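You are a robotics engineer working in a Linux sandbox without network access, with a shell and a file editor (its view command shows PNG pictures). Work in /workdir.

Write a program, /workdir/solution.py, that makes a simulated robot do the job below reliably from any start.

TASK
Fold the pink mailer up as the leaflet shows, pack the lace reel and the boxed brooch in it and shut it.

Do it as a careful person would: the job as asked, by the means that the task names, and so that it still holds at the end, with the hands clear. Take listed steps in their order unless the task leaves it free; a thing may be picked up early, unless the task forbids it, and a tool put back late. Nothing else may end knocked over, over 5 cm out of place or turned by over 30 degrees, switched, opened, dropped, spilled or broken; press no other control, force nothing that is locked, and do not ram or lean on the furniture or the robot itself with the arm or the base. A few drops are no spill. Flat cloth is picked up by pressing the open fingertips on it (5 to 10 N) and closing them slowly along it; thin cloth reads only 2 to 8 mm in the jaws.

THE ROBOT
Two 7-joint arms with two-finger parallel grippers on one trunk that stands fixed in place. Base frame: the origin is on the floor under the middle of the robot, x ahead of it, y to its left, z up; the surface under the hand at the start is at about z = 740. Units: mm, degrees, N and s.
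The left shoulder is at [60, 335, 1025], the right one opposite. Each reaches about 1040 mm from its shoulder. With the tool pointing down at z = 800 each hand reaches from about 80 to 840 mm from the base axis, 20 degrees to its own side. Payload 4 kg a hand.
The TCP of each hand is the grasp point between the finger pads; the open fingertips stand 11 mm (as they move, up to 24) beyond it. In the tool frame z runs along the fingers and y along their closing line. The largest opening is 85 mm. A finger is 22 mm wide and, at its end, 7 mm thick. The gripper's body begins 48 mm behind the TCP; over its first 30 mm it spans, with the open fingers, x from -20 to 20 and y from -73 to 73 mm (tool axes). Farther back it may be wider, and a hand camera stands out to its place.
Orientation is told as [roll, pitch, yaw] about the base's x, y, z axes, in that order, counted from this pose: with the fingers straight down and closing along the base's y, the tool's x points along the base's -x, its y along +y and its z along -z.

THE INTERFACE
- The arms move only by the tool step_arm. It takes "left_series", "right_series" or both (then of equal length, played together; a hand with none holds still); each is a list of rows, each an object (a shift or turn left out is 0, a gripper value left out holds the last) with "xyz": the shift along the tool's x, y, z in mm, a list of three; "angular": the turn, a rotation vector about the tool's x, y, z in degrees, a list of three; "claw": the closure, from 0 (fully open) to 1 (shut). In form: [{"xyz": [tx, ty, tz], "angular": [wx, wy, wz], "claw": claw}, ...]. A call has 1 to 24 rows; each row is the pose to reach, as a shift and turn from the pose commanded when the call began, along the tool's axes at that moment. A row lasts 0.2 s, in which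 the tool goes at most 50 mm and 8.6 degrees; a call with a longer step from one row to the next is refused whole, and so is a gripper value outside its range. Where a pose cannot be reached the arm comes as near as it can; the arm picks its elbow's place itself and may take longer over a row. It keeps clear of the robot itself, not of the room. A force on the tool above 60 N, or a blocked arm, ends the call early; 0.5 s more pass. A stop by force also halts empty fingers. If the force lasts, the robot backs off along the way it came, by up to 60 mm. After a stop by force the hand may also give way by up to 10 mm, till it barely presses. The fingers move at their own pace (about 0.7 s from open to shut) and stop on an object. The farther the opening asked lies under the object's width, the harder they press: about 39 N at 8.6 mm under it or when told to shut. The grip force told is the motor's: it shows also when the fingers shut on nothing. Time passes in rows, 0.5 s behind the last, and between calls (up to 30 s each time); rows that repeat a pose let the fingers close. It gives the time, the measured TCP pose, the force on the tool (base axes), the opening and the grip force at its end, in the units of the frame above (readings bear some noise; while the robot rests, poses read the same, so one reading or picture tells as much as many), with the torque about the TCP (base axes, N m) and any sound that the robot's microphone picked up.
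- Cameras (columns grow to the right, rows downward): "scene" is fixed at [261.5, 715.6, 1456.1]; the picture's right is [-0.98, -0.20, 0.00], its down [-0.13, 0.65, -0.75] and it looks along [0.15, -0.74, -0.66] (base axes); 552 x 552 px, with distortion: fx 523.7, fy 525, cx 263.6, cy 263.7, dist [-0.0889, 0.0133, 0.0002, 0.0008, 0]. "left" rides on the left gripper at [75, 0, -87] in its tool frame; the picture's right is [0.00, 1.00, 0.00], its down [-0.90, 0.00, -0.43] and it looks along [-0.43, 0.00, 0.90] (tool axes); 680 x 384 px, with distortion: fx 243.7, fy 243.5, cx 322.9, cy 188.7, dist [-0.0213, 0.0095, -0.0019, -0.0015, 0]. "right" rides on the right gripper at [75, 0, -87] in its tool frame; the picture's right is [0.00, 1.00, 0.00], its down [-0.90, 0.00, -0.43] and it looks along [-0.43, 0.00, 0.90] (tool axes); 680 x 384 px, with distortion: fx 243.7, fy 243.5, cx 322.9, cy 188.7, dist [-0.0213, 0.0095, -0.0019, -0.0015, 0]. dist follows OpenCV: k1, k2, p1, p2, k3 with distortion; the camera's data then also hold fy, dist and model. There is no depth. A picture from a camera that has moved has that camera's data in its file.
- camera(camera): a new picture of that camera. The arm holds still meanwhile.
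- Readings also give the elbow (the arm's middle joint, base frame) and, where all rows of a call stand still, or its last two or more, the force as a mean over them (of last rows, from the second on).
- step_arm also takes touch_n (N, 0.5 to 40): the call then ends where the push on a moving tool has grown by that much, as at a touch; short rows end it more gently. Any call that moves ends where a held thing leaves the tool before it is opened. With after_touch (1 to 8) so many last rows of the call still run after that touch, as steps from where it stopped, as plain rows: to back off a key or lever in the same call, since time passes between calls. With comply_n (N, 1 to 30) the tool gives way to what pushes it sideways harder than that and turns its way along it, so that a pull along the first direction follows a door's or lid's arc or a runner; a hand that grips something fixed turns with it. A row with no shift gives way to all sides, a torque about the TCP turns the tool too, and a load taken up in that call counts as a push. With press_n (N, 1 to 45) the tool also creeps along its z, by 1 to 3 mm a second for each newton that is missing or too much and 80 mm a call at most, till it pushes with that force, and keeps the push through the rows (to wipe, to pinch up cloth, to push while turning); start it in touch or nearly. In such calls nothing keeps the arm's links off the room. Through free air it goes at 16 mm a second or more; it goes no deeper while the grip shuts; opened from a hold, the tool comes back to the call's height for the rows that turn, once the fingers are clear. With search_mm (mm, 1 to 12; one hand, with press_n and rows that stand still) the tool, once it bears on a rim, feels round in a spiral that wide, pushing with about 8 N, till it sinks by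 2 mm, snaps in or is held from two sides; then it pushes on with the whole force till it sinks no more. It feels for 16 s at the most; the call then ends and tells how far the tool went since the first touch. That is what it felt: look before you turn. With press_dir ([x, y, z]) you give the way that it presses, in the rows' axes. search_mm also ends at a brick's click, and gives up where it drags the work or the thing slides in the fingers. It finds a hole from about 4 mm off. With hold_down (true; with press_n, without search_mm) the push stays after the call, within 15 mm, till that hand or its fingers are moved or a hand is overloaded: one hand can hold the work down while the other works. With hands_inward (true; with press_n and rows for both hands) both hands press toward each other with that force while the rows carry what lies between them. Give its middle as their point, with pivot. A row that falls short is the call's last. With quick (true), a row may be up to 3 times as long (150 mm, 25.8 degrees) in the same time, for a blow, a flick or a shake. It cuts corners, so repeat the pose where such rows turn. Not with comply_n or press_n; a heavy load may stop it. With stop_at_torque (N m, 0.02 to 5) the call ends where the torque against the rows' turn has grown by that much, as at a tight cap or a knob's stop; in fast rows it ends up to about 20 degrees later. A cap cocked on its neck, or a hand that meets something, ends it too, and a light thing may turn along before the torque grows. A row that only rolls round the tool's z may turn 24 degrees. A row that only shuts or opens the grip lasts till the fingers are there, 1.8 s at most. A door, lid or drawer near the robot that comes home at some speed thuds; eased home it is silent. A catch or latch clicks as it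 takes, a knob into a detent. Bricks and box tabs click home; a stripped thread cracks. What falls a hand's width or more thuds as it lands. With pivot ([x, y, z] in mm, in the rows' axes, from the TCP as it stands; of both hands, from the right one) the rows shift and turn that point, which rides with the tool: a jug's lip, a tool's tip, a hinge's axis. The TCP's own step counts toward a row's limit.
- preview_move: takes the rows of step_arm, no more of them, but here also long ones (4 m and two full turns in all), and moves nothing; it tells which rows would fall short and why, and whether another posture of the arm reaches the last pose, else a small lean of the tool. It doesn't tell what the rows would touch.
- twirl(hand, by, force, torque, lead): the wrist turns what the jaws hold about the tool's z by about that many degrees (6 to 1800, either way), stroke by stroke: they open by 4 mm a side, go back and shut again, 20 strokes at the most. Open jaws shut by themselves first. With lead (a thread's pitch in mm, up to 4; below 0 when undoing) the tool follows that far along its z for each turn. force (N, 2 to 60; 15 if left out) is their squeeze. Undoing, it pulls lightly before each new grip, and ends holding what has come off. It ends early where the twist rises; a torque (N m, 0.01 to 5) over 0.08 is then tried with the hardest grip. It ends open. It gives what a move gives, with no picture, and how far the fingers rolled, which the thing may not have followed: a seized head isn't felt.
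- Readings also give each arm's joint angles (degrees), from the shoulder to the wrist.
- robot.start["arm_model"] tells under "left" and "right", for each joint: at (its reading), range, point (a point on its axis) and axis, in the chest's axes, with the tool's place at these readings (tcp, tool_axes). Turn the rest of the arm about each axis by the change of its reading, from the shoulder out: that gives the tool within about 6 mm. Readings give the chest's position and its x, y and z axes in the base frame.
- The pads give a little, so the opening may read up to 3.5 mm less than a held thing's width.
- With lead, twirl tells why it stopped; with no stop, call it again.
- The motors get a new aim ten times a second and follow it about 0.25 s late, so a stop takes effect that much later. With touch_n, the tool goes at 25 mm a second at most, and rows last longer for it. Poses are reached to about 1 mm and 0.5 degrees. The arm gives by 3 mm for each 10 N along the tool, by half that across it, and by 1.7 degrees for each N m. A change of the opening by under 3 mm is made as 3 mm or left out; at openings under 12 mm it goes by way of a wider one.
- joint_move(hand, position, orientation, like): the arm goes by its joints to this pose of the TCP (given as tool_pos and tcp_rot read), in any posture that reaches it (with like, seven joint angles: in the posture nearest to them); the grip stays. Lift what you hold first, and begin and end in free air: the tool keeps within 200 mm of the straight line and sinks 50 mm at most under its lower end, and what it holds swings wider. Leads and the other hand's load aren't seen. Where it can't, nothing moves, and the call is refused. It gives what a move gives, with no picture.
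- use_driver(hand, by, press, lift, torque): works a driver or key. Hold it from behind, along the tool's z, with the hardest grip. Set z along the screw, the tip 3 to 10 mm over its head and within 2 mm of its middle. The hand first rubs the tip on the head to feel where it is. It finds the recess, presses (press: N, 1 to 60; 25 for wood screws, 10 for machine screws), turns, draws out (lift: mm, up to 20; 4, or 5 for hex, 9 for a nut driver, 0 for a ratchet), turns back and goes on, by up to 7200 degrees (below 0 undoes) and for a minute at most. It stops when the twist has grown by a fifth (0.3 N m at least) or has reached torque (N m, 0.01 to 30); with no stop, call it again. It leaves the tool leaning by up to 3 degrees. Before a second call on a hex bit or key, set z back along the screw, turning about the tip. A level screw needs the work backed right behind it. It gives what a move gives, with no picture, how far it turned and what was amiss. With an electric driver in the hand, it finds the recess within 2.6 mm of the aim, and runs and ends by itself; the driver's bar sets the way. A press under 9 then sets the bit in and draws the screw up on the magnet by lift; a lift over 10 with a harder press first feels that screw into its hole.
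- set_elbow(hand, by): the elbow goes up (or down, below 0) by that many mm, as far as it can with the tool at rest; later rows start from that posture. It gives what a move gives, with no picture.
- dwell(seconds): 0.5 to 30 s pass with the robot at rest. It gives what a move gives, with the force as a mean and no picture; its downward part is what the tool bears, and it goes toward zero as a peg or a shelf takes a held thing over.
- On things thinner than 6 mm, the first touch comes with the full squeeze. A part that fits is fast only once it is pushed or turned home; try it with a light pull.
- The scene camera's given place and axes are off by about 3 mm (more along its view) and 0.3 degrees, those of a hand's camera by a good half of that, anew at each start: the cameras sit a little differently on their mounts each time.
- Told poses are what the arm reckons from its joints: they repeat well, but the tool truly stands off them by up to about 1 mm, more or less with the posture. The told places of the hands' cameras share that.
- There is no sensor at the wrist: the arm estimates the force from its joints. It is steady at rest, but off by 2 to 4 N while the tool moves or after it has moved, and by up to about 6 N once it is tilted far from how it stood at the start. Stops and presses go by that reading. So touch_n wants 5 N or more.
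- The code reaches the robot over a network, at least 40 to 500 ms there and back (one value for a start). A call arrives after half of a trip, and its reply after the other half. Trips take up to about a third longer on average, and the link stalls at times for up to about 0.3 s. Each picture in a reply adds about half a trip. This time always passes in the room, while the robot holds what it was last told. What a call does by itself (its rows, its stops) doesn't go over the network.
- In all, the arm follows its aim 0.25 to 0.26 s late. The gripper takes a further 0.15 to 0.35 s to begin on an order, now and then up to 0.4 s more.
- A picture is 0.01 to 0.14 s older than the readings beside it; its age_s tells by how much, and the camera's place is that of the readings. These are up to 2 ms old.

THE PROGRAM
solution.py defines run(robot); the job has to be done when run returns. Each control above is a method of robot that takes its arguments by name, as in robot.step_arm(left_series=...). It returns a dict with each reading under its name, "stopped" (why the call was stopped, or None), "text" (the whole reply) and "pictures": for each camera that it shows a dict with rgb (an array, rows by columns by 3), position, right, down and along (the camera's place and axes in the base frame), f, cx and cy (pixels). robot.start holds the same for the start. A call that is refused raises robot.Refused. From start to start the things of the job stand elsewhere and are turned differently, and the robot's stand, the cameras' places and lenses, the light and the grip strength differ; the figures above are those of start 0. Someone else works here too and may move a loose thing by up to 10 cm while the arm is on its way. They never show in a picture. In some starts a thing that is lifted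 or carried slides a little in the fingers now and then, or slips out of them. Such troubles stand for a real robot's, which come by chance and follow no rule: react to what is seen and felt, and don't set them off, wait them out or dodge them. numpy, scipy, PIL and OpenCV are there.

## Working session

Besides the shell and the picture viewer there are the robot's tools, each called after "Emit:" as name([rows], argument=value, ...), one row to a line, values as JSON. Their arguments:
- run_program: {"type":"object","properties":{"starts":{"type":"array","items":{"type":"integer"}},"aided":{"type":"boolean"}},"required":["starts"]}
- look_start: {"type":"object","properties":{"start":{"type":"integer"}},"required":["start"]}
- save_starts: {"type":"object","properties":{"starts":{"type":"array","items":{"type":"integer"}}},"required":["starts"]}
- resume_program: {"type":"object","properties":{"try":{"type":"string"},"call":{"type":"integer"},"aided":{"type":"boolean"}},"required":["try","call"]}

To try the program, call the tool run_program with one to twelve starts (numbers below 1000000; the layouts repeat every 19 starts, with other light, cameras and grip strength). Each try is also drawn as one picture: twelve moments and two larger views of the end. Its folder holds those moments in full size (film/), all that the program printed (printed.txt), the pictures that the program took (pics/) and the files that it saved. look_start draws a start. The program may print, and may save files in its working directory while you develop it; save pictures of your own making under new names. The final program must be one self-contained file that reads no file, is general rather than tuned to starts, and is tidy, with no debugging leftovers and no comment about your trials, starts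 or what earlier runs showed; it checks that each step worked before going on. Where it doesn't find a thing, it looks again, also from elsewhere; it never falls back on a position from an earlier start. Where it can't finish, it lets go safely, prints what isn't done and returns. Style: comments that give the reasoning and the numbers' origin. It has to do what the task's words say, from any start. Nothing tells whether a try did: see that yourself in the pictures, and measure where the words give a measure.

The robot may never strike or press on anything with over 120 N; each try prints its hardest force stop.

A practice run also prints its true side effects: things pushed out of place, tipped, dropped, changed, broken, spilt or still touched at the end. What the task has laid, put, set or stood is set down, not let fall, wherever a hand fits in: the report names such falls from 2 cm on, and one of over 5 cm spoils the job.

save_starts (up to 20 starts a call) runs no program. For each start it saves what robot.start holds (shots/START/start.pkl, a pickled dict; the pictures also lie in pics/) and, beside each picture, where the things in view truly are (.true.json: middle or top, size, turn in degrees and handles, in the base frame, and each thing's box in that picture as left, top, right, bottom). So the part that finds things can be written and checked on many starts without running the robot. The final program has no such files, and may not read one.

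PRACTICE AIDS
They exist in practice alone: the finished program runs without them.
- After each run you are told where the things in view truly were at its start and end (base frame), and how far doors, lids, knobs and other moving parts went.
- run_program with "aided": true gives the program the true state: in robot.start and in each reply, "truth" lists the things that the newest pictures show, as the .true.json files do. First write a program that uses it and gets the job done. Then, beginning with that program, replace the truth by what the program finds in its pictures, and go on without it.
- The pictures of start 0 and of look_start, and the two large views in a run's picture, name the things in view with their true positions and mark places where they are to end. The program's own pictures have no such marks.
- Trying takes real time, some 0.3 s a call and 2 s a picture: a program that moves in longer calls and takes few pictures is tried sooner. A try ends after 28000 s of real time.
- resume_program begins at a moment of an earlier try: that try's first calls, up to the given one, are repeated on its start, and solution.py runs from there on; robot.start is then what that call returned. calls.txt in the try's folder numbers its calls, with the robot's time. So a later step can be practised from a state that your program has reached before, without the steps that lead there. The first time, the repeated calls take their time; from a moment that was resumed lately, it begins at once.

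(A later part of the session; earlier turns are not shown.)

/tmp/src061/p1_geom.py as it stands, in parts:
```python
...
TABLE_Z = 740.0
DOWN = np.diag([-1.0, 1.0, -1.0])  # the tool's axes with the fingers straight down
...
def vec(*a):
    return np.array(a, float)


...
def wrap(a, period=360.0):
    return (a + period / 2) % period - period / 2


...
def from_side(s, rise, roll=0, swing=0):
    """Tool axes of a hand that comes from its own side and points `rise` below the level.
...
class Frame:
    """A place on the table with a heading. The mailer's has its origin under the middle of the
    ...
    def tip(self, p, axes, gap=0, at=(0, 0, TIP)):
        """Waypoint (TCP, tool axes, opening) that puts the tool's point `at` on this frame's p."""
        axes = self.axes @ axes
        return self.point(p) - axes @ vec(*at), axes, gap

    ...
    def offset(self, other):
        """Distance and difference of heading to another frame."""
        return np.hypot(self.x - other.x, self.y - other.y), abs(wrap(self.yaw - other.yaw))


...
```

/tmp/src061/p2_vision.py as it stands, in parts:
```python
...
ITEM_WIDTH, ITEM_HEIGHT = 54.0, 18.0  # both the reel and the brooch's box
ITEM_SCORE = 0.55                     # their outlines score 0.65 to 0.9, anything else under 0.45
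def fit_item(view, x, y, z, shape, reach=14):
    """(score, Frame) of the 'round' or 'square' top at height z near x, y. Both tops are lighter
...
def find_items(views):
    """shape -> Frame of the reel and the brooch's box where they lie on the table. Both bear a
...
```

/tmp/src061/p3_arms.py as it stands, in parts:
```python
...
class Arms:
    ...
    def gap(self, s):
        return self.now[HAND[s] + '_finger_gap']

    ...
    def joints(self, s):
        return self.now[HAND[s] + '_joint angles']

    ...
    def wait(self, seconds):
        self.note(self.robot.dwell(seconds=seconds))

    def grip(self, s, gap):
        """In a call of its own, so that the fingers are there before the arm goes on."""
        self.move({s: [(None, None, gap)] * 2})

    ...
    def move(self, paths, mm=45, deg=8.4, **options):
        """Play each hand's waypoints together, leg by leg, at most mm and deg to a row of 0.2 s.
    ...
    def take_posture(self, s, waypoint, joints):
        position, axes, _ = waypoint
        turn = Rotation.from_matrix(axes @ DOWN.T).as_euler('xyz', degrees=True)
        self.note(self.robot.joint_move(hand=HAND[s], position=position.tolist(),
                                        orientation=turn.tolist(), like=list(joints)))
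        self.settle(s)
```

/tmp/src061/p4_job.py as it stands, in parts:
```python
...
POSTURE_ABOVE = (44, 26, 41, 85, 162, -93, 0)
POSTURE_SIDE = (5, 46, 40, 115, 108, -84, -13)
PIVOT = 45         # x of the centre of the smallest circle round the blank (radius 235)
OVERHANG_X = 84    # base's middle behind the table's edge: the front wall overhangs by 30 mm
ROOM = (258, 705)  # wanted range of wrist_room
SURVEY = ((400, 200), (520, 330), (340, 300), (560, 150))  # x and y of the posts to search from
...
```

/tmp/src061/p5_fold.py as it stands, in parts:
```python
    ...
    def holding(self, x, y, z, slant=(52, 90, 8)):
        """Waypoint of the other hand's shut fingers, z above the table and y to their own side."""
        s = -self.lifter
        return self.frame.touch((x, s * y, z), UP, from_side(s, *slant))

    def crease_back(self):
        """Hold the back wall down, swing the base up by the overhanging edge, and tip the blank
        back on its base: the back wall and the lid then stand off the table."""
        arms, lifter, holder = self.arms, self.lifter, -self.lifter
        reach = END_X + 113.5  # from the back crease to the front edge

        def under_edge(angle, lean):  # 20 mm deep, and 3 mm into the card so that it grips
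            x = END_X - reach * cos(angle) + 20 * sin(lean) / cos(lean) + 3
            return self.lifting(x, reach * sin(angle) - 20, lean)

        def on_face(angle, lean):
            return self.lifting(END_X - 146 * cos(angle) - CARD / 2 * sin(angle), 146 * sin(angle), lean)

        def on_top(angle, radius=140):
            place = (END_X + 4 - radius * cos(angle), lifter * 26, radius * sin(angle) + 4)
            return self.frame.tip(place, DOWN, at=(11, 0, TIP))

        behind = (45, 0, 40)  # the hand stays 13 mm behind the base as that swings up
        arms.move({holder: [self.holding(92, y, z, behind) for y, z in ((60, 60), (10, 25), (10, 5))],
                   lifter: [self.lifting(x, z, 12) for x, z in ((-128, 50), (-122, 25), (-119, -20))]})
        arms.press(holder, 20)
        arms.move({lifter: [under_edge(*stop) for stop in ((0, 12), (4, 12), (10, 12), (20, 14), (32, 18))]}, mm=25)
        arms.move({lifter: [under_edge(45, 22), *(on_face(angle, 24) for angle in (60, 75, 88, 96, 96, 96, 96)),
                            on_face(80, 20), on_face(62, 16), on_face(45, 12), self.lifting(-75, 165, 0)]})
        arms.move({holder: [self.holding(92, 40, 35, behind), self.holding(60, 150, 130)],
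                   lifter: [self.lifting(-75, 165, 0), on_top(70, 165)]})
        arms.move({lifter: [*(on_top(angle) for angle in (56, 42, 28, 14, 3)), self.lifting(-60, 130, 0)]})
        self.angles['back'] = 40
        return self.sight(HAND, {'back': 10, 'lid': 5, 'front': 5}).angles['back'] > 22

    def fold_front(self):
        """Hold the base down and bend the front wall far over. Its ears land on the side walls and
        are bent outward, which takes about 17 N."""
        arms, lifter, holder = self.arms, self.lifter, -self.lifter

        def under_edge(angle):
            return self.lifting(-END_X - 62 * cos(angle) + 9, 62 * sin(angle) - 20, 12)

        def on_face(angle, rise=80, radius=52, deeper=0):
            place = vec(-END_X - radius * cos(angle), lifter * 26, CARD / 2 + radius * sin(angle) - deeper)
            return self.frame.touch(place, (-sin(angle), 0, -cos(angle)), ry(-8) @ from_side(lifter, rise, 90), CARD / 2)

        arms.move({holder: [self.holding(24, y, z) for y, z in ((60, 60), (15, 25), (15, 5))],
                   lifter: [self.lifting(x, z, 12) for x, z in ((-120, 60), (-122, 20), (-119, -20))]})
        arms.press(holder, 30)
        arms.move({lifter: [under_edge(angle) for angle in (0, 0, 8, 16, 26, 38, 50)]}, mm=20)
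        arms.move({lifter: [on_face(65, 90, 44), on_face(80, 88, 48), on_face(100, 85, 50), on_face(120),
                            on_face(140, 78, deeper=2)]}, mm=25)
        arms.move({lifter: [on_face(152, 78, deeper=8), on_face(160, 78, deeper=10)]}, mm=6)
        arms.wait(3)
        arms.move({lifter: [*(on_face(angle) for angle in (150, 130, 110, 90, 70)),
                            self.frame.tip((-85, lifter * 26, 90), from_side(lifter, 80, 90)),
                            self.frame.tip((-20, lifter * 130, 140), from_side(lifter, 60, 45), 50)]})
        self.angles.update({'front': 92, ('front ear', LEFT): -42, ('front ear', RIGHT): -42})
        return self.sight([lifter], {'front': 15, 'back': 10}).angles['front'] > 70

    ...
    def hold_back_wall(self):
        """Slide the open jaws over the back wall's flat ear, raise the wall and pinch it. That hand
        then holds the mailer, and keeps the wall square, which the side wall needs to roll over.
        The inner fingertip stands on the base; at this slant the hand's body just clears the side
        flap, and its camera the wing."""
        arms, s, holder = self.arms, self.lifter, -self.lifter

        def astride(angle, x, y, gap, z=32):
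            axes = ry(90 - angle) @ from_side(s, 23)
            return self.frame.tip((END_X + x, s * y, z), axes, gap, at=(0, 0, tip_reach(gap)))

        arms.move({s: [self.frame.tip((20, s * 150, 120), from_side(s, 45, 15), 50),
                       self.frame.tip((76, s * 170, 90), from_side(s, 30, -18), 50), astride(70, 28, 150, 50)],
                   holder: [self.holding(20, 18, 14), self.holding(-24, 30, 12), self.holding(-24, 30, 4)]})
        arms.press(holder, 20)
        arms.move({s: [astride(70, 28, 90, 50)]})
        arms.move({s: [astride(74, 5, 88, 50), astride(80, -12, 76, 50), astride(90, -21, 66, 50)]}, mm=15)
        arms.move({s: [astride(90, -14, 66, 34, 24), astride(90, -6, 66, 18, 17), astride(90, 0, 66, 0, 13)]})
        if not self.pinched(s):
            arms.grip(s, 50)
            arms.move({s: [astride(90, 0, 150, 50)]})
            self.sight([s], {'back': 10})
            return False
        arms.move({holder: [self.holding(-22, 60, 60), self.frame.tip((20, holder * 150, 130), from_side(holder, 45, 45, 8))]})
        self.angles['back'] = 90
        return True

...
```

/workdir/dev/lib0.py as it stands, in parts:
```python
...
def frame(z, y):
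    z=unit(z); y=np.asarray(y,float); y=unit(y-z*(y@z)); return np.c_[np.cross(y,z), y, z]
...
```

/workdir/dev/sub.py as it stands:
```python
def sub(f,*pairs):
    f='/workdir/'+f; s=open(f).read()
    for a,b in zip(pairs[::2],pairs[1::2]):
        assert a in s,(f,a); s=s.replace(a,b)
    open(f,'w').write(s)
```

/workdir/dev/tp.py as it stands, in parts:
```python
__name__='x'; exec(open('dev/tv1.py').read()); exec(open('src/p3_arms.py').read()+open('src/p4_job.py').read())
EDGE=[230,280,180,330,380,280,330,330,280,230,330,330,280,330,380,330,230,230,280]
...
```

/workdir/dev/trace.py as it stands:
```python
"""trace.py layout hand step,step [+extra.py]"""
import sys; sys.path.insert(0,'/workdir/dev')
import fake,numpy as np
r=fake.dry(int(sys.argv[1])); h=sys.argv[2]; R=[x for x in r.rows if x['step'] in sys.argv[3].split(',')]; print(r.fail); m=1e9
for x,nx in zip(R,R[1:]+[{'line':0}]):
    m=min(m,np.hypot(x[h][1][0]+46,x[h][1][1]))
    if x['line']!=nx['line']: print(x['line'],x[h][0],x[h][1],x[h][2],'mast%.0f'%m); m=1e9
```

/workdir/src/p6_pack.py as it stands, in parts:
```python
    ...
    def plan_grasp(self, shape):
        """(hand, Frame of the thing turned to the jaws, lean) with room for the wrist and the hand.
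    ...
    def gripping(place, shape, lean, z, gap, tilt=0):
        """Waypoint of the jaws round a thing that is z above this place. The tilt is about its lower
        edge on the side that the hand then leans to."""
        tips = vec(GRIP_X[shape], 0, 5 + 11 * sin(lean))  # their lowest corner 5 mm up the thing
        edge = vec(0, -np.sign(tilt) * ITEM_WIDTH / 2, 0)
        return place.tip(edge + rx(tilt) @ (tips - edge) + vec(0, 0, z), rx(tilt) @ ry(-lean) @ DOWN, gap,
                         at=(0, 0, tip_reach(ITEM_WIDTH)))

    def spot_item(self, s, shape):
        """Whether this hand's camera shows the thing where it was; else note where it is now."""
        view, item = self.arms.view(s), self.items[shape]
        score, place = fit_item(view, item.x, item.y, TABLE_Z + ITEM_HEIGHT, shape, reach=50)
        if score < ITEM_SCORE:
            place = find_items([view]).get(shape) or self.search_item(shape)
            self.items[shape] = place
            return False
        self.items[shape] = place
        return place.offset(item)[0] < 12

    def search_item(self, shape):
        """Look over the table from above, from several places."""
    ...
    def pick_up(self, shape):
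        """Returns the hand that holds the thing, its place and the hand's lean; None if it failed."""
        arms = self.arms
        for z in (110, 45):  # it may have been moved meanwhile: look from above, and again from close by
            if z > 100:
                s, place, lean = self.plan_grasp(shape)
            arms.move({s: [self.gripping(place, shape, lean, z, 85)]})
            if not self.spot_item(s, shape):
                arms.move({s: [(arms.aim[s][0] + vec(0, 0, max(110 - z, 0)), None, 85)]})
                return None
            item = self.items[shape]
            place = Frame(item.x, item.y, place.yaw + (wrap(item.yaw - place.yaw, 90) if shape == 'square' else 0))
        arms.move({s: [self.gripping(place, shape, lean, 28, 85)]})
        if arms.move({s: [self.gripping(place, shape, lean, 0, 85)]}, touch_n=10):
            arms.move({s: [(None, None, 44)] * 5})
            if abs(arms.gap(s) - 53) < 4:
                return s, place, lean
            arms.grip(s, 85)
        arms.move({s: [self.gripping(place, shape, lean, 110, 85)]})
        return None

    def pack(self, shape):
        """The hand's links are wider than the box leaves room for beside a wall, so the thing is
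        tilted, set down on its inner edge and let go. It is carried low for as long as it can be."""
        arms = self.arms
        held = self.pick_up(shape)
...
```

```bash
cd /workdir; cp -r src /tmp/src062; python - <<'E'
exec(open('dev/sub.py').read())
sub('src/p4_job.py','''POSTURE_SIDE = (5, 46, 40, 115, 108, -84, -13)
''','''POSTURE_SIDE = (5, 46, 40, 115, 108, -84, -13)
# For a hand close in front of the robot, with the wrist bent forward: that keeps the elbow off the mast.
POSTURE_NEAR = (25, 20, -40, 110, 15, 65, 110)
''')
sub('src/p5_fold.py','''    def crease_back(self):
''','''    def bend_wrist(self, s, posture):
        """Take up this posture, high over the mailer, if the wrist is bent the other way."""
        arms = self.arms
        if arms.joints(s)[5] * posture[5] < 0:
            post = self.frame.tip((0, s * 150, 260), DOWN)
            arms.move({s: [(post[0], None, None)]})
            arms.take_posture(s, post, posture)

    def crease_back(self):
''','''        behind = (45, 0, 40)  # the hand stays 13 mm behind the base as that swings up
''','''        self.bend_wrist(lifter, POSTURE_NEAR)
        behind = (45, 0, 40)  # the hand stays 13 mm behind the base as that swings up
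''','''        arms.move({s: [self.frame.tip((20, s * 150, 120), from_side(s, 45, 15), 50),
''','''        self.bend_wrist(s, POSTURE_ABOVE)
        arms.move({s: [self.frame.tip((20, s * 150, 120), from_side(s, 45, 15), 50),
''')
E
python dev/fake.py | sed 's/| \(tuck_in\|shut_lid\|hold_lid\|fold_wing\) .: lim\[6\]//g'; python dev/trace.py 17 left crease_back,fold_front,hold_back_wall;  python dev/trace.py 14 right crease_back,fold_front,hold_back_wall
```

```text
0 edge 230 y0 -24 lifter 1 closer 1 t355 crease_ba:l hold_back:l! second_ro:l | pack_reel l: mast101
1 edge 280 y0 30 lifter 1 closer 1 t356 crease_ba:l hold_back:l! hold_lid:l! | hold_back_wall l: lim[5]
2 edge 180 y0 73 lifter 1 closer 1 t373 crease_ba:l hold_back:l! first_ear:r! second_ea:l | place_blank l: lim[4] r: lim[4] | crease_back l: lim[4] r: lim[4] | fold_front l: lim[4] r: lim[4] | hold_back_wall l: MISS46@hold_back_wall:888 lim[4 5] r: wall-10 MISS136@hold_back_wall:900 lim[4] | move_in r: wall-17 | second_roll l: mast134 | pack_reel l: mast114
3 edge 330 y0 31 lifter -1 closer 1 t355 crease_ba:r hold_back:r! hold_lid:l!
4 edge 380 y0 -117 lifter 1 closer 1 t341 crease_ba:l hold_back:l!    
5 edge 280 y0 -24 lifter -1 closer 1 t341 crease_ba:r hold_back:r! | hold_back_wall r: lim[5] | pack_reel l: mast87  
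6 edge 330 y0 -63 lifter 1 closer 1 t341 crease_ba:l hold_back:l! | pack_reel l: mast112  
7 edge 330 y0 -148 lifter 1 closer 1 t366 crease_ba:l hold_back:l! hold_lid:l! | second_roll l: mast122 | let_go_of_box l: mast131  
8 edge 280 y0 -64 lifter 1 closer 1 t342 crease_ba:l hold_back:l! | second_roll l: mast114 | let_go_of_box l: mast122 | pack_reel l: mast103    
9 edge 230 y0 -171 lifter 1 closer 1 t341 crease_ba:l hold_back:l! | hold_back_wall l: lim[5] r: lim[4] | second_roll l: mast111 | let_go_of_box l: mast119 | pack_reel l: mast110    
10 edge 330 y0 -13 lifter 1 closer 1 t355 crease_ba:l hold_back:l! hold_lid:l!
11 edge 330 y0 93 lifter -1 closer 1 t355 crease_ba:r hold_back:r! hold_lid:l! | second_roll r: mast132
12 edge 280 y0 -80 lifter 1 closer 1 t355 crease_ba:l hold_back:l! hold_lid:l! | second_roll l: mast104 | let_go_of_box l: mast114  
13 edge 330 y0 12 lifter 1 closer 1 t340 crease_ba:l hold_back:l! | second_roll l: mast135 | pack_reel l: mast114  
14 edge 380 y0 -11 lifter -1 closer 1 t341 crease_ba:r hold_back:r!  
15 edge 330 y0 -109 lifter 1 closer 1 t341 crease_ba:l hold_back:l! | second_roll l: mast115 | let_go_of_box l: mast126 | pack_reel l: mast109    
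16 edge 230 y0 75 lifter -1 closer 1 t341 crease_ba:r hold_back:r! | hold_back_wall r: lim[5] | second_roll r: mast114 | let_go_of_box r: mast121 | pack_reel l: mast82 lim[4]  
17 edge 230 y0 -170 lifter 1 closer 1 t356 crease_ba:l hold_back:l! hold_lid:l! | hold_back_wall r: lim[4] | second_roll l: mast103 | let_go_of_box l: mast113  
18 edge 280 y0 60 lifter 1 closer 1 t355 crease_ba:l hold_back:l! hold_lid:l! | hold_back_wall l: lim[5]

bend_wrist:803 [ 64.   1.  45. 125. 128. -52. -77.] [  72.  322. 1446.] [ 311.  235. 1261.] mast302
take_posture:606 [ 18.  17. -41.  96.  11.  72. 119.] [ 172.  301. 1430.] [ 311.   36. 1334.] mast372
crease_back:825 [ 70.  46. -19. 111.  50.  34.  52.] [ 168.   51. 1320.] [ 112.  -88. 1044.] mast220
crease_back:827 [ 70.  46. -19. 111.  50.  34.  52.] [ 168.   51. 1320.] [ 112.  -88. 1044.] mast220
crease_back:828 [ 67.  36. -22. 109.  46.  45.  60.] [ 164.  105. 1365.] [ 119.  -88. 1121.] mast229
crease_back:829 [ 44.  31. -37.  95.  20.  61.  93.] [ 217.  188. 1389.] [ 225.  -88. 1239.] mast236
crease_back:831 [ 37.  36. -35.  87.  22.  64. 104.] [ 260.  190. 1367.] [ 321.  -88. 1233.] mast323
crease_back:833 [ 44.  34. -35.  97.  23.  56.  93.] [ 232.  175. 1376.] [ 240.  -88. 1203.] mast324
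fold_front:849 [ 72.  45. -15. 111.  47.  32.  55.] [ 156.   49. 1323.] [ 112.  -88. 1044.] mast208
fold_front:851 [ 72.  45. -15. 111.  47.  32.  55.] [ 156.   49. 1323.] [ 112.  -88. 1044.] mast208
fold_front:852 [ 64.  40. -20. 109.  42.  38.  65.] [ 183.   90. 1348.] [ 149.  -88. 1091.] mast218
fold_front:853 [ 45.  37. -23. 115.  44.  22.  79.] [ 240.  157. 1363.] [ 249.  -19. 1102.] mast280
fold_front:855 [ 46.  40. -19. 114.  47.  18.  77.] [ 250.  139. 1349.] [ 261.  -19. 1077.] mast327
fold_front:857 [-15.  27. -62. 132.   4.  15.  92.] [ 238.  386. 1402.] [ 291.  183. 1169.] mast282
bend_wrist:803 [-42.  19. -87. 116.  -5.  42.  96.] [ 150.  426. 1425.] [ 311.  191. 1292.] mast469
take_posture:606 [ 80.  14.  38.  98. 171. -72. -40.] [  85.  230. 1433.] [ 311.   36. 1334.] mast265
hold_back_wall:888 [ 16.  67.  24. 117.  92. -90. -19.] [ 435.  227. 1186.] [435. 339. 893.] mast268
hold_back_wall:891 [ 16.  67.  24. 117.  92. -90. -19.] [ 435.  227. 1186.] [435. 339. 893.] mast531
hold_back_wall:892 [ 23.  66.  20. 116.  84. -87. -22.] [ 418.  186. 1193.] [435. 279. 893.] mast500
hold_back_wall:893 [ 29.  67.  18. 132.  69. -88.  11.] [ 401.  148. 1190.] [342. 255. 901.] mast471
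hold_back_wall:894 [ 28.  69.  18. 127.  70. -88.   8.] [ 411.  153. 1175.] [363. 259. 883.] mast476
pinched:865 [ 28.  69.  18. 127.  70. -88.   8.] [ 411.  153. 1175.] [363. 259. 883.] mast482
hold_back_wall:900 [ 28.  69.  18. 127.  70. -88.   8.] [ 411.  153. 1175.] [363. 259. 883.] mast482

bend_wrist:803 [ 36.  23.  50. 104. 123. -81. -57.] [ 201. -237. 1410.] [ 461. -331. 1261.] mast342
take_posture:606 [  3.  24. -35.  85.  14.  75. 141.] [ 228. -329. 1411.] [ 461. -132. 1334.] mast428
crease_back:825 [ 52.  42.  -8. 119.  52.  20.  73.] [ 237. -113. 1339.] [ 262.   -8. 1044.] mast305
crease_back:827 [ 52.  42.  -8. 119.  52.  20.  73.] [ 237. -113. 1339.] [ 262.   -8. 1044.] mast305
crease_back:828 [ 46.  32. -14. 116.  48.  32.  81.] [ 216. -174. 1383.] [ 269.   -8. 1121.] mast315
crease_back:829 [ 24.  30. -33.  95.  18.  60. 118.] [ 251. -253. 1392.] [ 375.   -8. 1239.] mast311
crease_back:831 [ 21.  39. -30.  81.  20.  66. 126.] [ 305. -245. 1356.] [ 471.   -8. 1233.] mast390
crease_back:833 [ 24.  34. -31.  96.  20.  56. 118.] [ 273. -242. 1377.] [ 390.   -8. 1203.] mast401
fold_front:849 [ 54.  42.  -6. 120.  49.  19.  76.] [ 229. -108. 1340.] [ 262.   -8. 1044.] mast296
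fold_front:851 [ 54.  42.  -6. 120.  49.  19.  76.] [ 229. -108. 1340.] [ 262.   -8. 1044.] mast296
fold_front:852 [ 43.  37. -15. 114.  42.  29.  89.] [ 250. -163. 1361.] [ 299.   -8. 1092.] mast309
fold_front:853 [ 17.  40. -29. 109.  35.  24. 112.] [ 319. -256. 1348.] [ 399.  -77. 1102.] mast373
fold_front:855 [ 18.  44. -26. 108.  37.  21. 112.] [ 336. -246. 1331.] [ 411.  -77. 1077.] mast448
fold_front:857 [-28.  36. -53. 113.  -1.  34. 120.] [ 271. -453. 1368.] [ 441. -279. 1169.] mast395
bend_wrist:803 [-34.  27. -59.  98.  -6.  57. 119.] [ 211. -442. 1402.] [ 461. -287. 1292.] mast511
take_posture:606 [ 55.  23.  43.  87. 164. -76. -11.] [ 163. -195. 1410.] [ 461. -132. 1333.] mast286
hold_back_wall:888 [  4.  72.  26.  85. 100. -98. -41.] [ 460. -311. 1154.] [ 585. -435.  893.] mast296
hold_back_wall:891 [  4.  72.  26.  85. 100. -98. -41.] [ 460. -311. 1154.] [ 585. -435.  893.] mast594
hold_back_wall:892 [  9.  71.  24.  87.  96. -94. -43.] [ 454. -273. 1160.] [ 585. -375.  893.] mast570
hold_back_wall:893 [ 13.  66.  22. 107.  88. -87. -10.] [ 437. -252. 1194.] [ 492. -351.  901.] mast545
hold_back_wall:894 [ 12.  69.  22. 102.  87. -87. -12.] [ 446. -256. 1174.] [ 513. -355.  883.] mast549
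pinched:865 [ 12.  69.  22. 102.  87. -87. -12.] [ 446. -256. 1174.] [ 513. -355.  883.] mast555
hold_back_wall:900 [ 12.  69.  22. 102.  87. -87. -12.] [ 446. -256. 1174.] [ 513. -355.  883.] mast555
```

```bash
cd /workdir; sed -n 76,290p src/p2_vision.py
```

```text
    height, width = view.green.shape
    mask, rings = cover(view, pixels, 2), rings_of(pixels)  # twice as fine: an edge is 2 pixels wide
    tangent = np.vstack([np.roll(r, -1, 0) - np.roll(r, 1, 0) for r in rings])
    normal = tangent[:, ::-1] * (1, -1) / (np.linalg.norm(tangent, axis=1, keepdims=True) + 1e-9)
    steps = vec(-4, -0.8, 0.8, 4)[:, None]
    covered = view.sample(mask, 2 * (pixels[:, None] + steps * normal[:, None])) > 0.5
    flip = ~covered[:, :2].any(1) & covered[:, 2]
    edge = flip | ~covered[:, 2:].any(1) & covered[:, 1]
    edge &= (pixels > 4).all(1) & (pixels < (width - 5, height - 5)).all(1)
    normal[flip] *= -1
    return np.flatnonzero(edge), normal[edge]


def card_edges(view, pixels, normals, reach):
    """For each pixel, how far along its normal the nearest step from card to table lies (else nan)."""
    steps = np.arange(-reach - 3, reach + 3.01, 0.5)
    line = pixels[:, None] + steps[:, None] * normals[:, None]
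    red, pink, table = (view.sample(image, line) for image in (view.red, view.pink, view.table))
    # The step is where the profile crosses the mean of its values 2.5 pixels to either side.
    excess = red[:, 5:-5] - (red[:, :-10] + red[:, 10:]) / 2
    clean = (pink[:, :-10] > 0.5) & (table[:, 10:] > 0.5)
    crossing = clean[:, :-1] & (excess[:, :-1] >= 0) & (excess[:, 1:] < 0)
    where = steps[5:-6] + 0.5 * excess[:, :-1] / np.maximum(excess[:, :-1] - excess[:, 1:], 1e-6)
    where = np.where(crossing, where, np.inf)
    nearest = where[np.arange(len(where)), np.abs(where).argmin(1)]
    return np.where(np.isfinite(nearest), nearest, np.nan)


def fit_outline(views, draw, guess, spread, reaches=(14, 10, 7, 4, 3, 2, 2)):
    """Fit parameters so that the mailer's silhouette lies on the edges between card and table.

    draw(parameters) gives the rim's pixels in each view; guess and spread are the prior; reaches
    are the search widths in pixels. Returns parameters, their spread and the number of points hit.
    """
    prior, p = np.diag(1 / np.square(spread)), guess.copy()
    for reach in reaches:
        moved = [draw(p + step) for step in 0.1 * np.eye(len(p))]
        slopes, misses = [np.zeros((0, len(p)))], [np.zeros(0)]
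        for k, (view, pixels) in enumerate(zip(views, draw(p))):
            index, normals = silhouette(view, pixels)
            if len(index):
                misses.append(card_edges(view, pixels[index], normals, reach))
                slopes.append(np.stack([((m[k] - pixels)[index] * normals).sum(1) / 0.1 for m in moved], 1))
        slopes, misses = np.vstack(slopes), np.concatenate(misses)
        slopes, misses = slopes[~np.isnan(misses)], misses[~np.isnan(misses)]
        step = np.zeros(len(p))
        for _ in range(6):  # Cauchy weights; neighbours on an edge count as a quarter each
            weight = 0.25 / (1 + ((misses - slopes @ step) / (0.3 * reach)) ** 2)
            information = slopes.T @ (weight[:, None] * slopes) + prior
            step = np.linalg.solve(information, slopes.T @ (weight * misses) + prior @ (guess - p))
        p += step
    return p, np.sqrt(np.diag(np.linalg.inv(information))), int((np.abs(misses - slopes @ step) < 1).sum())


def fit_area(views, draw, guess, spread):
    """Rough fit from far off: step each parameter while the mailer covers more card and less table."""
    evidence = [1.0 * view.pink - view.table for view in views]

    def score(p):  # a step of one spread has to win 30 pixels
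        covered = sum(e[cover(view, pixels, 1) > 0].sum() for e, view, pixels in zip(evidence, views, draw(p)))
        return covered - 30 * np.abs((p - guess) / spread).sum()

    p, best = guess, score(guess)
    for size in (4, 2, 1, 0.5):
        before = -np.inf
        while best > before:
            before = best
            for step in size * np.diag(spread):
                best, p = max((best, p), *((score(q), q) for q in (p + step, p - step)), key=lambda c: c[0])
    return p


class Sighting:
    """The mailer's place, and the angles of the creases in `free` (name -> spread), from pictures.
    `sway` is the spread of its place beforehand."""

    def __init__(self, views, frame, angles, free=None, sway=6):
        free = free or {}

        def draw(p):
            points = rim_points(Frame(*p[:3]), {**angles, **dict(zip(free, p[3:]))})
            return [view.project(points) for view in views]

        spread = vec(sway, sway, sway / 2, *free.values())
        rough = fit_area(views, draw, vec(frame.x, frame.y, frame.yaw, *(angles.get(n, 0) for n in free)), spread)
        p, spread, self.support = fit_outline(views, draw, rough, spread)
        self.frame = Frame(*p[:3])
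        self.angles = {**angles, **dict(zip(free, p[3:]))}
        self.spread = dict(zip(['x', 'y', 'yaw', *free], spread))


def calibrate(views, frame):
    """The hand cameras' mounts and the flat blank's place, from views (side -> list) taken with
    different turns of the wrists: a mount's error turns with the wrist, and the blank stays."""
    def mounts(p):
        return {LEFT: p[3:9], RIGHT: p[9:15]}

    def draw(p):
        points = rim_points(Frame(*p[:3]), {})
        for s in HAND:
            for view in views[s]:
                view.remount(mounts(p)[s])
        return [view.project(points) for s in HAND for view in views[s]]

    mount_spread = [2.0] * 3 + [0.2] * 3  # as the robot's description gives it
    p, _, support = fit_outline([view for s in HAND for view in views[s]], draw,
                                vec(frame.x, frame.y, frame.yaw, *[0] * 12), vec(10, 10, 5, *2 * mount_spread))
    return mounts(p), Frame(*p[:3]), support


def table_grid(step):
    """x and y of a grid over all of the table that the hands can reach."""
    return np.meshgrid(np.arange(100, 900, step), np.arange(-700, 700, step), indexing='ij')


def find_blank(views):
    """Rough place of the flat blank: its outline is matched with a plan of card against table."""
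    step, half = 5.0, 62
    x, y = table_grid(step)
    plan = np.clip(sum(v.plan(1.0 * v.pink - v.table, x, y, TABLE_Z + CARD) for v in views), -1, 1)
    plan = np.pad(plan, half)
    best = (-np.inf, None)
    for yaw in range(0, 360, 4):
        shape = np.zeros((2 * half + 1, 2 * half + 1), np.float32)
        for _, _, _, outline in PATTERN.values():
            corners = np.array(outline, float) @ rz(yaw)[:2, :2].T / step + half
            cv2.fillConvexPoly(shape, np.round(8 * corners[:, ::-1]).astype(np.int32), 1, shift=3)
        shape = 2 * shape - cv2.dilate(shape, np.ones((11, 11)))  # card +1, a band round it -1
        score = cv2.matchTemplate(plan, shape, cv2.TM_CCORR) / np.abs(shape).sum()
        cell = np.unravel_index(score.argmax(), score.shape)
        if score[cell] > best[0]:
            best = (score[cell], Frame(x[cell], y[cell], wrap(yaw)))
    return best[1] if best[0] > 0.5 else None


def find_table_edge(views):
    """x of the table's near edge as a line (slope, intercept) over y, from views straight above it."""
    x, y = table_grid(2.0)
    found = []
    for view in views:
        top = view.plan(view.table, x, y, TABLE_Z) > 0.5
        # Pieces of the table are large; stray greenish spots on the floor or the stand are not.
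        _, labels, stats, _ = cv2.connectedComponentsWithStats(
            cv2.morphologyEx(top.astype(np.uint8), cv2.MORPH_OPEN, np.ones((7, 7))))
        top = (labels > 0) & (stats[labels, cv2.CC_STAT_AREA] > 6000)
        beyond = view.plan(~view.pink, x, y, TABLE_Z) > 0.5  # in view, and not the card's overhang
        found += [(y[i, j], x[i, j]) for j, i in enumerate(top.argmax(0))
                  if i >= 8 and beyond[i - 8:i - 2, j].all() and abs(y[i, j] - view.position[1]) < 350]
    if len(found) < 80:
        return None
    y, x = np.array(found).T
    near = np.abs(x - np.percentile(x, 30)) < 20
    for width in (10, 5, 3):
        line = np.polyfit(y[near], x[near], 1)
        near = np.abs(np.polyval(line, y) - x) < width
        if near.sum() < 80:
            return None
    return line


ITEM_WIDTH, ITEM_HEIGHT = 54.0, 18.0  # both the reel and the brooch's box
ITEM_SCORE = 0.55                     # their outlines score 0.65 to 0.9, anything else under 0.45


def fit_item(view, x, y, z, shape, reach=14):
    """(score, Frame) of the 'round' or 'square' top at height z near x, y. Both tops are lighter
    than their sides, the table and the card; a score of 1 is a strong step all round."""
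    margin = reach + 42
    gx, gy = np.meshgrid(x + np.arange(-margin, margin + 1), y + np.arange(-margin, margin + 1), indexing='ij')
    light = np.log(cv2.GaussianBlur(view.plan(view.green, gx, gy, z), (0, 0), 0.8) + 10)
    slope = np.stack(np.gradient(light))
    slope /= np.linalg.norm(slope, axis=0) + 0.02  # so that a shadow's edge can't outweigh the rest
    if shape == 'round':
        normals = np.c_[cos(np.arange(0, 360, 5)), sin(np.arange(0, 360, 5))]
        points, yaws = ITEM_WIDTH / 2 * normals, [0]
    else:
        normals = np.repeat([(1, 0), (0, 1), (-1, 0), (0, -1)], 18, 0)
        points = ITEM_WIDTH / 2 * normals + np.tile(np.linspace(-24, 24, 18), 4)[:, None] * normals[:, ::-1]
        yaws = range(-45, 45, 2)
    best = (-1.0, None)
    for yaw in yaws:
        turn = rz(yaw)[:2, :2].T
        corners = np.round(points @ turn).astype(int) + 42
        score = sum(-np.tensordot(n, slope[:, i:i + 2 * reach + 1, j:j + 2 * reach + 1], 1)
                    for (i, j), n in zip(corners, normals @ turn)) / len(points)
        i, j = np.unravel_index(score.argmax(), score.shape)
        if score[i, j] > best[0]:
            best = (score[i, j], Frame(x + i - reach, y + j - reach, yaw))
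    return best


def find_items(views):
    """shape -> Frame of the reel and the brooch's box where they lie on the table. Both bear a
    small rose, and unlike the leaflet's drawings they have bare table round them."""
    def ring(inner, outer):
        radius = np.hypot(*np.mgrid[-outer:outer + 1:2, -outer:outer + 1:2])
        inside = (radius >= inner) & (radius <= outer)
        return inside / inside.sum()

    x, y = table_grid(2.0)
    z = TABLE_Z + ITEM_HEIGHT
    best = {}
    for view in views:
        red = view.plan(np.clip(view.redness, 0, 0.8) * (view.green > 45), x, y, z)
        rose = cv2.filter2D(red, -1, ring(0, 4)) - cv2.filter2D(red, -1, ring(14, 18))
        bare = cv2.filter2D(view.plan(view.table, x, y, z), -1, ring(44, 60))
        card = cv2.filter2D(view.plan(view.pink, x, y, z), -1, ring(34, 40))
        peak = (rose > 0.1) & (rose == cv2.dilate(rose, np.ones((21, 21))))
        for i, j in np.argwhere(peak & (bare > 0.3) & (card < 0.3)):
            score, place, shape = max(((*fit_item(view, x[i, j], y[i, j], z, shape), shape)
                                       for shape in ('round', 'square')), key=lambda fit: fit[0])
            if score > best.get(shape, (ITEM_SCORE,))[0]:
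                best[shape] = (score, place)
    return {shape: place for shape, (_, place) in best.items()}
```

```bash
cd /workdir; python - <<'E'
exec(open('dev/sub.py').read())
sub('src/p5_fold.py','''    def bend_wrist(self, s, posture):''','''    def bend_wrist(self, s, posture, axes=DOWN):''',
'''post = self.frame.tip((0, s * 150, 260), DOWN)''','''post = self.frame.tip((0, s * 150, 260), axes)''',
'''        self.bend_wrist(s, POSTURE_ABOVE)
''','',
'''        arms.move({holder: [self.holding(24, y, z) for''','''        self.bend_wrist(lifter, POSTURE_NEAR)
        arms.move({holder: [self.holding(24, y, z) for''',
'''        arms.move({lifter: [on_face(152, 78, deeper=8), on_face(160, 78, deeper=10)]}, mm=6)
        arms.wait(3)
        arms.move({lifter: [*(on_face(angle) for angle in (150, 130, 110, 90, 70)),
                            self.frame.tip((-85, lifter * 26, 90), from_side(lifter, 80, 90)),
                            self.frame.tip((-20, lifter * 130, 140), from_side(lifter, 60, 45), 50)]})
''','''        arms.move({lifter: [on_face(152, 78, deeper=8), *[on_face(160, 78, deeper=10)] * 9, on_face(150), on_face(135)]}, mm=6)
        arms.move({lifter: [*(on_face(angle) for angle in (110, 90, 70)),
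                            self.frame.tip((-85, lifter * 26, 90), from_side(lifter, 80, 90))]})
        self.bend_wrist(lifter, POSTURE_SIDE, from_side(lifter, 60, 45))
        arms.move({lifter: [self.frame.tip((-20, lifter * 130, 140), from_side(lifter, 60, 45), 50)]})
''')
sub('src/p6_pack.py','''    def spot_item(self, s, shape):
        """Whether this hand's camera shows the thing where it was; else note where it is now."""
        view, item = self.arms.view(s), self.items[shape]
        score, place = fit_item(view, item.x, item.y, TABLE_Z + ITEM_HEIGHT, shape, reach=50)
        if score < ITEM_SCORE:
            place = find_items([view]).get(shape) or self.search_item(shape)
            self.items[shape] = place
            return False
        self.items[shape] = place
        return place.offset(item)[0] < 12
''','''    def spot_item(self, s, shape):
        """Note where this hand's camera shows the thing, and return how far that is from where it was."""
        view, item = self.arms.view(s), self.items[shape]
        score, place = fit_item(view, item.x, item.y, TABLE_Z + ITEM_HEIGHT, shape, reach=50)
        place = place if score > ITEM_SCORE else find_items([view]).get(shape)
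        self.items[shape] = place or item
        return place.offset(item)[0] if place else np.inf
''','''        for z in (110, 45):  # it may have been moved meanwhile: look from above, and again from close by
            if z > 100:
                s, place, lean = self.plan_grasp(shape)
            arms.move({s: [self.gripping(place, shape, lean, z, 85)]})
            if not self.spot_item(s, shape):
                arms.move({s: [(arms.aim[s][0] + vec(0, 0, max(110 - z, 0)), None, 85)]})
                return None
            item = self.items[shape]
            place = Frame(item.x, item.y, place.yaw + (wrap(item.yaw - place.yaw, 90) if shape == 'square' else 0))
        arms.move({s: [self.gripping(place, shape, lean, 28, 85)]})
        if arms.move({s: [self.gripping(place, shape, lean, 0, 85)]}, touch_n=10):
            arms.move({s: [(None, None, 44)] * 5})
            if abs(arms.gap(s) - 53) < 4:
                return s, place, lean
            arms.grip(s, 85)
        arms.move({s: [self.gripping(place, shape, lean, 110, 85)]})
        return None
''','''        s, place, lean = self.plan_grasp(shape)
        # It may be moved at any time, and jaws that shut beside its middle would tip it over.
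        for z, tolerance in ((110, 12), (28, 5), (0, 4)):
            free = arms.move({s: [self.gripping(place, shape, lean, z, 85)]}, **({} if z else {'touch_n': 10}))
            moved = self.spot_item(s, shape)
            if moved > tolerance or not free:
                break
            item = self.items[shape]
            if z:
                place = Frame(item.x, item.y, place.yaw + (wrap(item.yaw - place.yaw, 90) if shape == 'square' else 0))
        else:
            arms.move({s: [(None, None, 44)] * 5})
            if abs(arms.gap(s) - 53) < 4:
                return s, place, lean
            arms.grip(s, 85)
        arms.move({s: [self.gripping(place, shape, lean, 110, 85)]})
        if moved == np.inf and self.spot_item(s, shape) == np.inf:
            self.items[shape] = self.search_item(shape)
        return None
''')
E
python dev/fake.py 0 9 14 16 17 18| sed 's/| \(tuck_in\|shut_lid\|hold_lid\|fold_wing\) .: lim\[6\]//g'; python dev/build.py crease_back..pack_brooch 062_start35
```

```text
0 edge 230 y0 -24 lifter 1 closer 1 t337 crease_ba:l fold_fron:l! | pack_reel l: mast97
9 edge 230 y0 -171 lifter 1 closer 1 t338 crease_ba:l fold_fron:l! | hold_back_wall r: lim[4] | second_roll l: mast117 | let_go_of_box l: mast125 | pack_reel l: mast117    
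14 edge 380 y0 -11 lifter -1 closer 1 t338 crease_ba:r fold_fron:r!  
16 edge 230 y0 75 lifter -1 closer 1 t338 crease_ba:r fold_fron:r! | pack_reel l: mast82 lim[4]  
17 edge 230 y0 -170 lifter 1 closer 1 t353 crease_ba:l fold_fron:l! hold_lid:l! | hold_back_wall r: lim[4] | second_roll l: mast110 | let_go_of_box l: mast119  
18 edge 280 y0 60 lifter 1 closer 1 t352 crease_ba:l fold_fron:l! hold_lid:l!
resume 062_start35 call 14
['crease_back', 'fold_front', 'hold_back_wall', 'move_in', 'first_ears', 'first_raise', 'first_roll', 'change_hands', 'second_ears', 'second_raise', 'second_roll', 'let_go_of_box', 'pack_reel', 'pack_brooch']
```

Emit:
resume_program(try="062_start35", call=14, aided=true)

```text
start 35: the program ran to its end; ended at 339 s after 143 calls; force stops 0; side effects: none; picture: runs/064_start35/film.png
truly, at the start (base frame, mm): pink mailer middle [348.0, 75.0, 741.0], turned -99.0 degrees; lace reel middle [335.0, 386.0, 749.0], turned -137.0 degrees; pink mailer inside top [352.0, 74.0, 743.0], turned -99.0 degrees; boxed brooch middle [368.0, -290.0, 749.0], turned 22.0 degrees; pink mailer left back ear middle [444.0, 164.0, 741.0], turned to 0.0 degrees (shut 90.0, open 0.0); pink mailer left inner wall middle [375.0, 257.0, 741.0], turned to -0.0 degrees (shut 90.0, open 0.0); pink mailer left wall top middle [370.0, 223.0, 741.0], turned to -0.0 degrees (shut 90.0, open 0.0); pink mailer left lid wing middle [525.0, 144.0, 741.0], turned to 0.0 degrees (shut 90.0, open 0.0); pink mailer left outer wall middle [365.0, 189.0, 741.0], turned to -0.0 degrees (shut 90.0, open 0.0); pink mailer right back ear middle [413.0, -39.0, 741.0], turned to 0.0 degrees (shut 90.0, open 0.0); pink mailer right lid wing middle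 [496.0, -44.0, 741.0], turned to 0.0 degrees (shut 90.0, open 0.0); pink mailer right inner wall middle [321.0, -107.0, 741.0], turned to -0.0 degrees (shut 90.0, open 0.0); pink mailer right wall top middle [326.0, -73.0, 741.0], turned to -0.0 degrees (shut 90.0, open 0.0); pink mailer right outer wall middle [331.0, -39.0, 741.0], turned to -0.0 degrees (shut 90.0, open 0.0); pink mailer back wall middle [430.0, 63.0, 741.0], turned to -0.0 degrees (shut 90.0, open 0.0); pink mailer lid middle [511.0, 50.0, 741.0], turned to -0.0 degrees (shut 90.0, open 0.0)
truly, at the end (base frame, mm): pink mailer middle [429.0, 33.0, 741.0], turned -90.0 degrees; lace reel middle [400.0, 270.0, 749.0], turned 148.0 degrees; pink mailer inside top [433.0, 33.0, 743.0], turned -90.0 degrees; boxed brooch middle [368.0, -290.0, 749.0], turned 22.0 degrees; pink mailer right lid wing middle [482.0, -62.0, 854.0], turned to 0.1 degrees (shut 90.0, open 0.0); pink mailer right wall top middle [429.0, -47.0, 804.0], turned to 94.7 degrees (shut 90.0, open 0.0); pink mailer left lid wing middle [481.0, 128.0, 854.0], turned to 0.3 degrees (shut 90.0, open 0.0); pink mailer right outer wall middle [429.0, -50.0, 773.0], turned to 89.6 degrees (shut 90.0, open 0.0); pink mailer left wall top middle [429.0, 113.0, 804.0], turned to 94.6 degrees (shut 90.0, open 0.0); pink mailer right inner wall middle [429.0, -43.0, 773.0], turned to 84.7 degrees (shut 90.0, open 0.0); pink mailer left outer wall middle [429.0, 117.0, 773.0], turned to 89.6 degrees (shut 90.0, open 0.0); pink mailer left front ear middle [400.0, 113.0, 772.0], turned to 89.4 degrees (shut 90.0, open 0.0); pink mailer left inner wall middle [429.0, 110.0, 773.0], turned to 84.8 degrees (shut 90.0, open 0.0); pink mailer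 left back ear middle [458.0, 113.0, 772.0], turned to 89.4 degrees (shut 90.0, open 0.0); pink mailer lid middle [482.0, 33.0, 854.0], turned to 0.4 degrees (shut 90.0, open 0.0); pink mailer front wall middle [377.0, 33.0, 773.0], turned to 89.9 degrees (shut 90.0, open 0.0)
truly, parts that move: pink mailer left back ear turns from 90 (shut) to 0 (open) degrees: 0 at the start, 0 to 164 on the way, 89.4 at the end; pink mailer left inner wall turns from 90 (shut) to 0 (open) degrees: -0 at the start, -0 to 109.5 on the way, 84.8 at the end; pink mailer left wall top turns from 90 (shut) to 0 (open) degrees: -0 at the start, -0 to 99.1 on the way, 94.6 at the end; pink mailer left lid wing turns from 90 (shut) to 0 (open) degrees: 0 at the start, 0 to 0.3 on the way, 0.3 at the end; pink mailer left outer wall turns from 90 (shut) to 0 (open) degrees: -0 at the start, -0 to 90.4 on the way, 89.6 at the end; pink mailer right back ear turns from 90 (shut) to 0 (open) degrees: 0 at the start, -0.5 to 164.5 on the way, 89.4 at the end; pink mailer right lid wing turns from 90 (shut) to 0 (open) degrees: 0 at the start, 0 to 0.1 on the way, 0.1 at the end; pink mailer right inner wall turns from 90 (shut) to 0 (open) degrees: -0 at the start, -0 to 109 on the way, 84.7 at the end
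FAILED pack_reel
```

```bash
cd /workdir; dev/L 064 | sed -n '1,28p;/let_go/,$p'; grep -n "fw=\|wt=" runs/064*/log.txt | sed -n 5,20p | cut -c1-150
```

```text
/workdir/runs/064_start35
15 t44 bend_wrist:803 r F3,1,0 e1 g0 [319 30 2 t0]   
16 t56 take_posture:606 l F-2,1,0 e1 g0 r F1,-1,-1 e0 g0 J[  4   9 -38 104   6  70 137]    
17 t59 crease_back:825 l F-2,1,1 e1 g0 r F1,0,1 e1 g0 J[ 70  40 -13 128  63  22  41]    
18 t60 crease_back:827 l F-5,4,20 e3 g0 z28.0 G12    
19 t63 crease_back:828 r F-2,1,-2 e2 g0 J[ 61  29 -22 125  52  36  56] [328 30 2 t30] bw=29 fw=8  
20 t66 crease_back:829 r F1,1,-1 e1 g0 J[ 29  23 -44 109  19  55 100] [334 30 2 t42] bw=42 fw=1  
21 t70 crease_back:831 l F0,2,-1 e4 g0 r F0,1,0 e0 g0 J[ 22  30 -41  99  22  59 110] [331 35 2 t40] bw=40  
22 t72 crease_back:833 r F1,0,1 e1 g0 J[ 30  27 -41 111  22  50  99] [317 34 2 t0] bw=38  
   sight [ 3.  -1.6 -0.3] +- [0.2 0.2 0.1] n257 bw 40(38) l -2(0) fw 4(1)
25 t76 fold_front:850 l F0,2,-1 e1 g0 r F2,-1,0 e1 g0 J[ 78  39  -1 128  50  16  54]    
26 t78 fold_front:852 l F-4,6,29 e4 g0 z24.2 G16    
27 t80 fold_front:853 r F-5,-1,-1 e3 g0 J[ 65  33 -12 125  43  26  68] [319 33 3 t0] fw=53  
28 t82 fold_front:854 r F-6,0,3 e4 g0 J[ 38  31 -20 126  41  13  89]  fw=137 lfe=-4 rfe=-4  
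29 t87 fold_front:856 r F1,0,2 e2 g0 J[ 38  31 -21 125  40  17  89]  fw=133 lfe=-38 rfe=-38  
30 t89 fold_front:857 r F1,0,0 e1 g0 J[ 28  26 -38 124  24  28 100]  fw=86  
31 t91 bend_wrist:803 r F1,2,0 e1 g0 J[-25   6 -58 109  -4  63 151]    
32 t102 take_posture:606 l F-1,5,30 e9 g0 r F3,1,1 e1 g0 J[ -7   0 -16 119 146 -61 -35] [320 33 3 t0]   
33 t104 fold_front:860 r F2,2,1 e1 g50    
   sight [ 1.2 -0.7 -0.6] +- [0.3 0.5 0.1] n183 fw 88(86) bw 39(38)
35 t108 hold_back_wa:888 l F2,1,8 e3 g0 r F4,2,0 e1 g50 [317 34 3 t0]   
36 t109 hold_back_wa:891 l F1,5,20 e3 g0 z24.3 G16    
37 t111 hold_back_wa:892 r F4,1,-1 e0 g50    
38 t113 hold_back_wa:893 r F6,-3,-2 e3 g50  bw=80 rbe=6  
39 t114 hold_back_wa:894 r F0,0,9 e5 g3  bw=89 rbe=0  
40 t116 hold_back_wa:895 r F1,0,9 e5 g3    
41 t119 hold_back_wa:900 l F1,1,0 e2 g0 [318 34 3 t0]   
42 t122 move_in:910 l F1,1,-1 e1 g0 r F2,2,2 e0 g3 [426 35 1 t0]   
110 t279 let_go_of_bo:1061 l F0,1,0 e2 g35    
111 t283 let_go_of_bo:1062 l F1,1,0 e1 g0 r F4,1,1 e1 g0    
   sight [ 1.7 -0.1 -0.1] +- [0.4 0.3 0.3] n177 l 3(0) low 90(90) row 89(90)
114 t287 pick_up:1128 l F-1,3,0 e1 g85    
   fit round 0.87 [334. 386.   0.] [335.0, 386.0, 749.0]
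116 t289 pick_up:1128 l F-2,2,2 e1 g85    
   fit round 0.62 [335. 387.   0.] [335.0, 386.0, 749.0]
118 t292 pick_up:1128 l F-1,2,0 e1 g85    
   fit round 0.62 [335. 386.   0.] [335.0, 386.0, 749.0]
120 t295 pick_up:1136 l F-1,2,0 e1 g54    
121 t299 pack:1161 l F0,1,2 e175 g44    STOP stopped in row 13 (left hand): the held thing left the tool; the commanded pose 
122 t301 pack:1168 l F0,4,0 e0 g85    
!! pack_reel did not work
123 t302 pick_up:1128 l F-1,2,3 e0 g85    
   fit round 0.85 [401.8 269.    0. ] [400.0, 270.0, 749.0]
125 t304 pick_up:1140 l F-1,2,2 e0 g85    
!! pack_reel did not work
126 t305 pick_up:1128 l F1,1,1 e1 g85    
   fit round 0.86 [400.8 270.    0. ] [400.0, 270.0, 749.0]
128 t307 pick_up:1128 l F0,4,2 e1 g85    
   fit round 0.67 [401.8 271.    0. ] [400.0, 270.0, 749.0]
130 t310 pick_up:1128 l F0,1,1 e0 g85    
   fit round 0.45 [401.8 272.    0. ] [400.0, 270.0, 749.0]
132 t312 pick_up:1140 l F1,2,1 e1 g85    
   fit round 0.85 [401.8 270.    0. ] [400.0, 270.0, 749.0]
!! pack_reel did not work
134 t314 pick_up:1128 l F0,2,0 e1 g85    
   fit round 0.86 [400.8 270.    0. ] [400.0, 270.0, 749.0]
136 t316 pick_up:1128 l F3,0,1 e1 g85    
   fit round 0.70 [401.8 271.    0. ] [400.0, 270.0, 749.0]
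138 t319 pick_up:1128 l F0,2,1 e1 g85    
   fit round 0.45 [401.8 272.    0. ] [400.0, 270.0, 749.0]
140 t321 pick_up:1140 l F-1,0,0 e0 g85    
   fit round 0.85 [400.8 270.    0. ] [400.0, 270.0, 749.0]
!! pack_reel did not work
142 t323 pick_up:1128 l F1,2,1 e0 g85    
   fit round 0.85 [400.8 270.    0. ] [400.0, 270.0, 749.0]
144 t325 pick_up:1128 l F-1,1,1 e1 g85    
   fit round 0.69 [401.8 271.    0. ] [400.0, 270.0, 749.0]
146 t328 pick_up:1128 l F-1,1,1 e1 g85    
   fit round 0.44 [401.8 272.    0. ] [400.0, 270.0, 749.0]
148 t330 pick_up:1140 l F-1,0,0 e1 g85    
   fit round 0.86 [400.8 270.    0. ] [400.0, 270.0, 749.0]
!! pack_reel did not work
150 t332 pick_up:1128 l F-1,3,0 e0 g85    
   fit round 0.86 [400.8 270.    0. ] [400.0, 270.0, 749.0]
152 t334 pick_up:1128 l F0,3,0 e1 g85    
   fit round 0.69 [401.8 271.    0. ] [400.0, 270.0, 749.0]
154 t336 pick_up:1128 l F0,1,2 e1 g85    
   fit round 0.44 [401.8 272.    0. ] [400.0, 270.0, 749.0]
156 t339 pick_up:1140 l F0,0,0 e1 g85    
   fit round 0.86 [400.8 270.    0. ] [400.0, 270.0, 749.0]
!! pack_reel did not work
Traceback (most recent call last):
<run_path>.Failed: pack_reel

15:29 t87 fold_front:856 r F1,0,2 e2 g0 J[ 38  31 -21 125  40  17  89]  fw=133 lfe=-38 rfe=-38  
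16:30 t89 fold_front:857 r F1,0,0 e1 g0 J[ 28  26 -38 124  24  28 100]  fw=86  
37:48 t136 swing_flap:942 l F0,2,-1 e1 g0 [427 35 1 t0] fw=80 lbe=99 lfe=159 rbe=0  
44:54 t150 raise_side:995 l F-2,1,0 e1 g0 r F4,2,0 e4 g3 [429 34 0 t7] bw=85 fw=86 riw=2 rwt=2  
46:56 t153 raise_side:997 r F4,1,5 e1 g3 [427 36 0 t1] bw=89 liw=5 low=10 lwt=5 riw=0 rwt=-0  
48:58 t158 raise_side:999 l F-1,1,4 e2 g0 [426 36 1 t0] lfe=90 liw=10 low=90 lwt=90  
49:59 t161 raise_side:1002 l F-1,1,1 e1 g0  liw=2 lwt=44  
54:63 t168 roll_side:1026 l F0,8,3 e0 g50  liw=4 low=90 lwt=62  
55:64 t172 roll_side:1027 l F1,4,3 e2 g33 [426 36 2 t0] liw=50 lwt=99  STOP stopped in row 8 (left hand): the held thing left the tool; the commanded 
57:66 t176 roll_side:1028 l F0,2,6 e2 g18 [427 36 1 t0] liw=90 lwt=79  
58:67 t178 roll_side:1030 l F1,0,0 e1 g30  lfe=88 liw=48 low=51 lwt=56  
63:71 t191 roll_side:1027 l F1,5,3 e6 g40 [426 36 2 t0] liw=63 lwt=75  STOP stopped in row 7 (left hand): the held thing left the tool; the commanded 
64:72 t193 roll_side:1027 l F-3,8,7 e4 g27  liw=74 lwt=83 rbe=2  
65:73 t196 roll_side:1028 l F-2,7,8 e3 g11  liw=110 lwt=69  
66:74 t198 roll_side:1030 l F0,-1,1 e1 g30  liw=99 lwt=80 HEARD click 
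68:76 t202 roll_side:1033 l F-2,0,14 e7 g0 z88.5 G17  liw=85 lwt=95  
```

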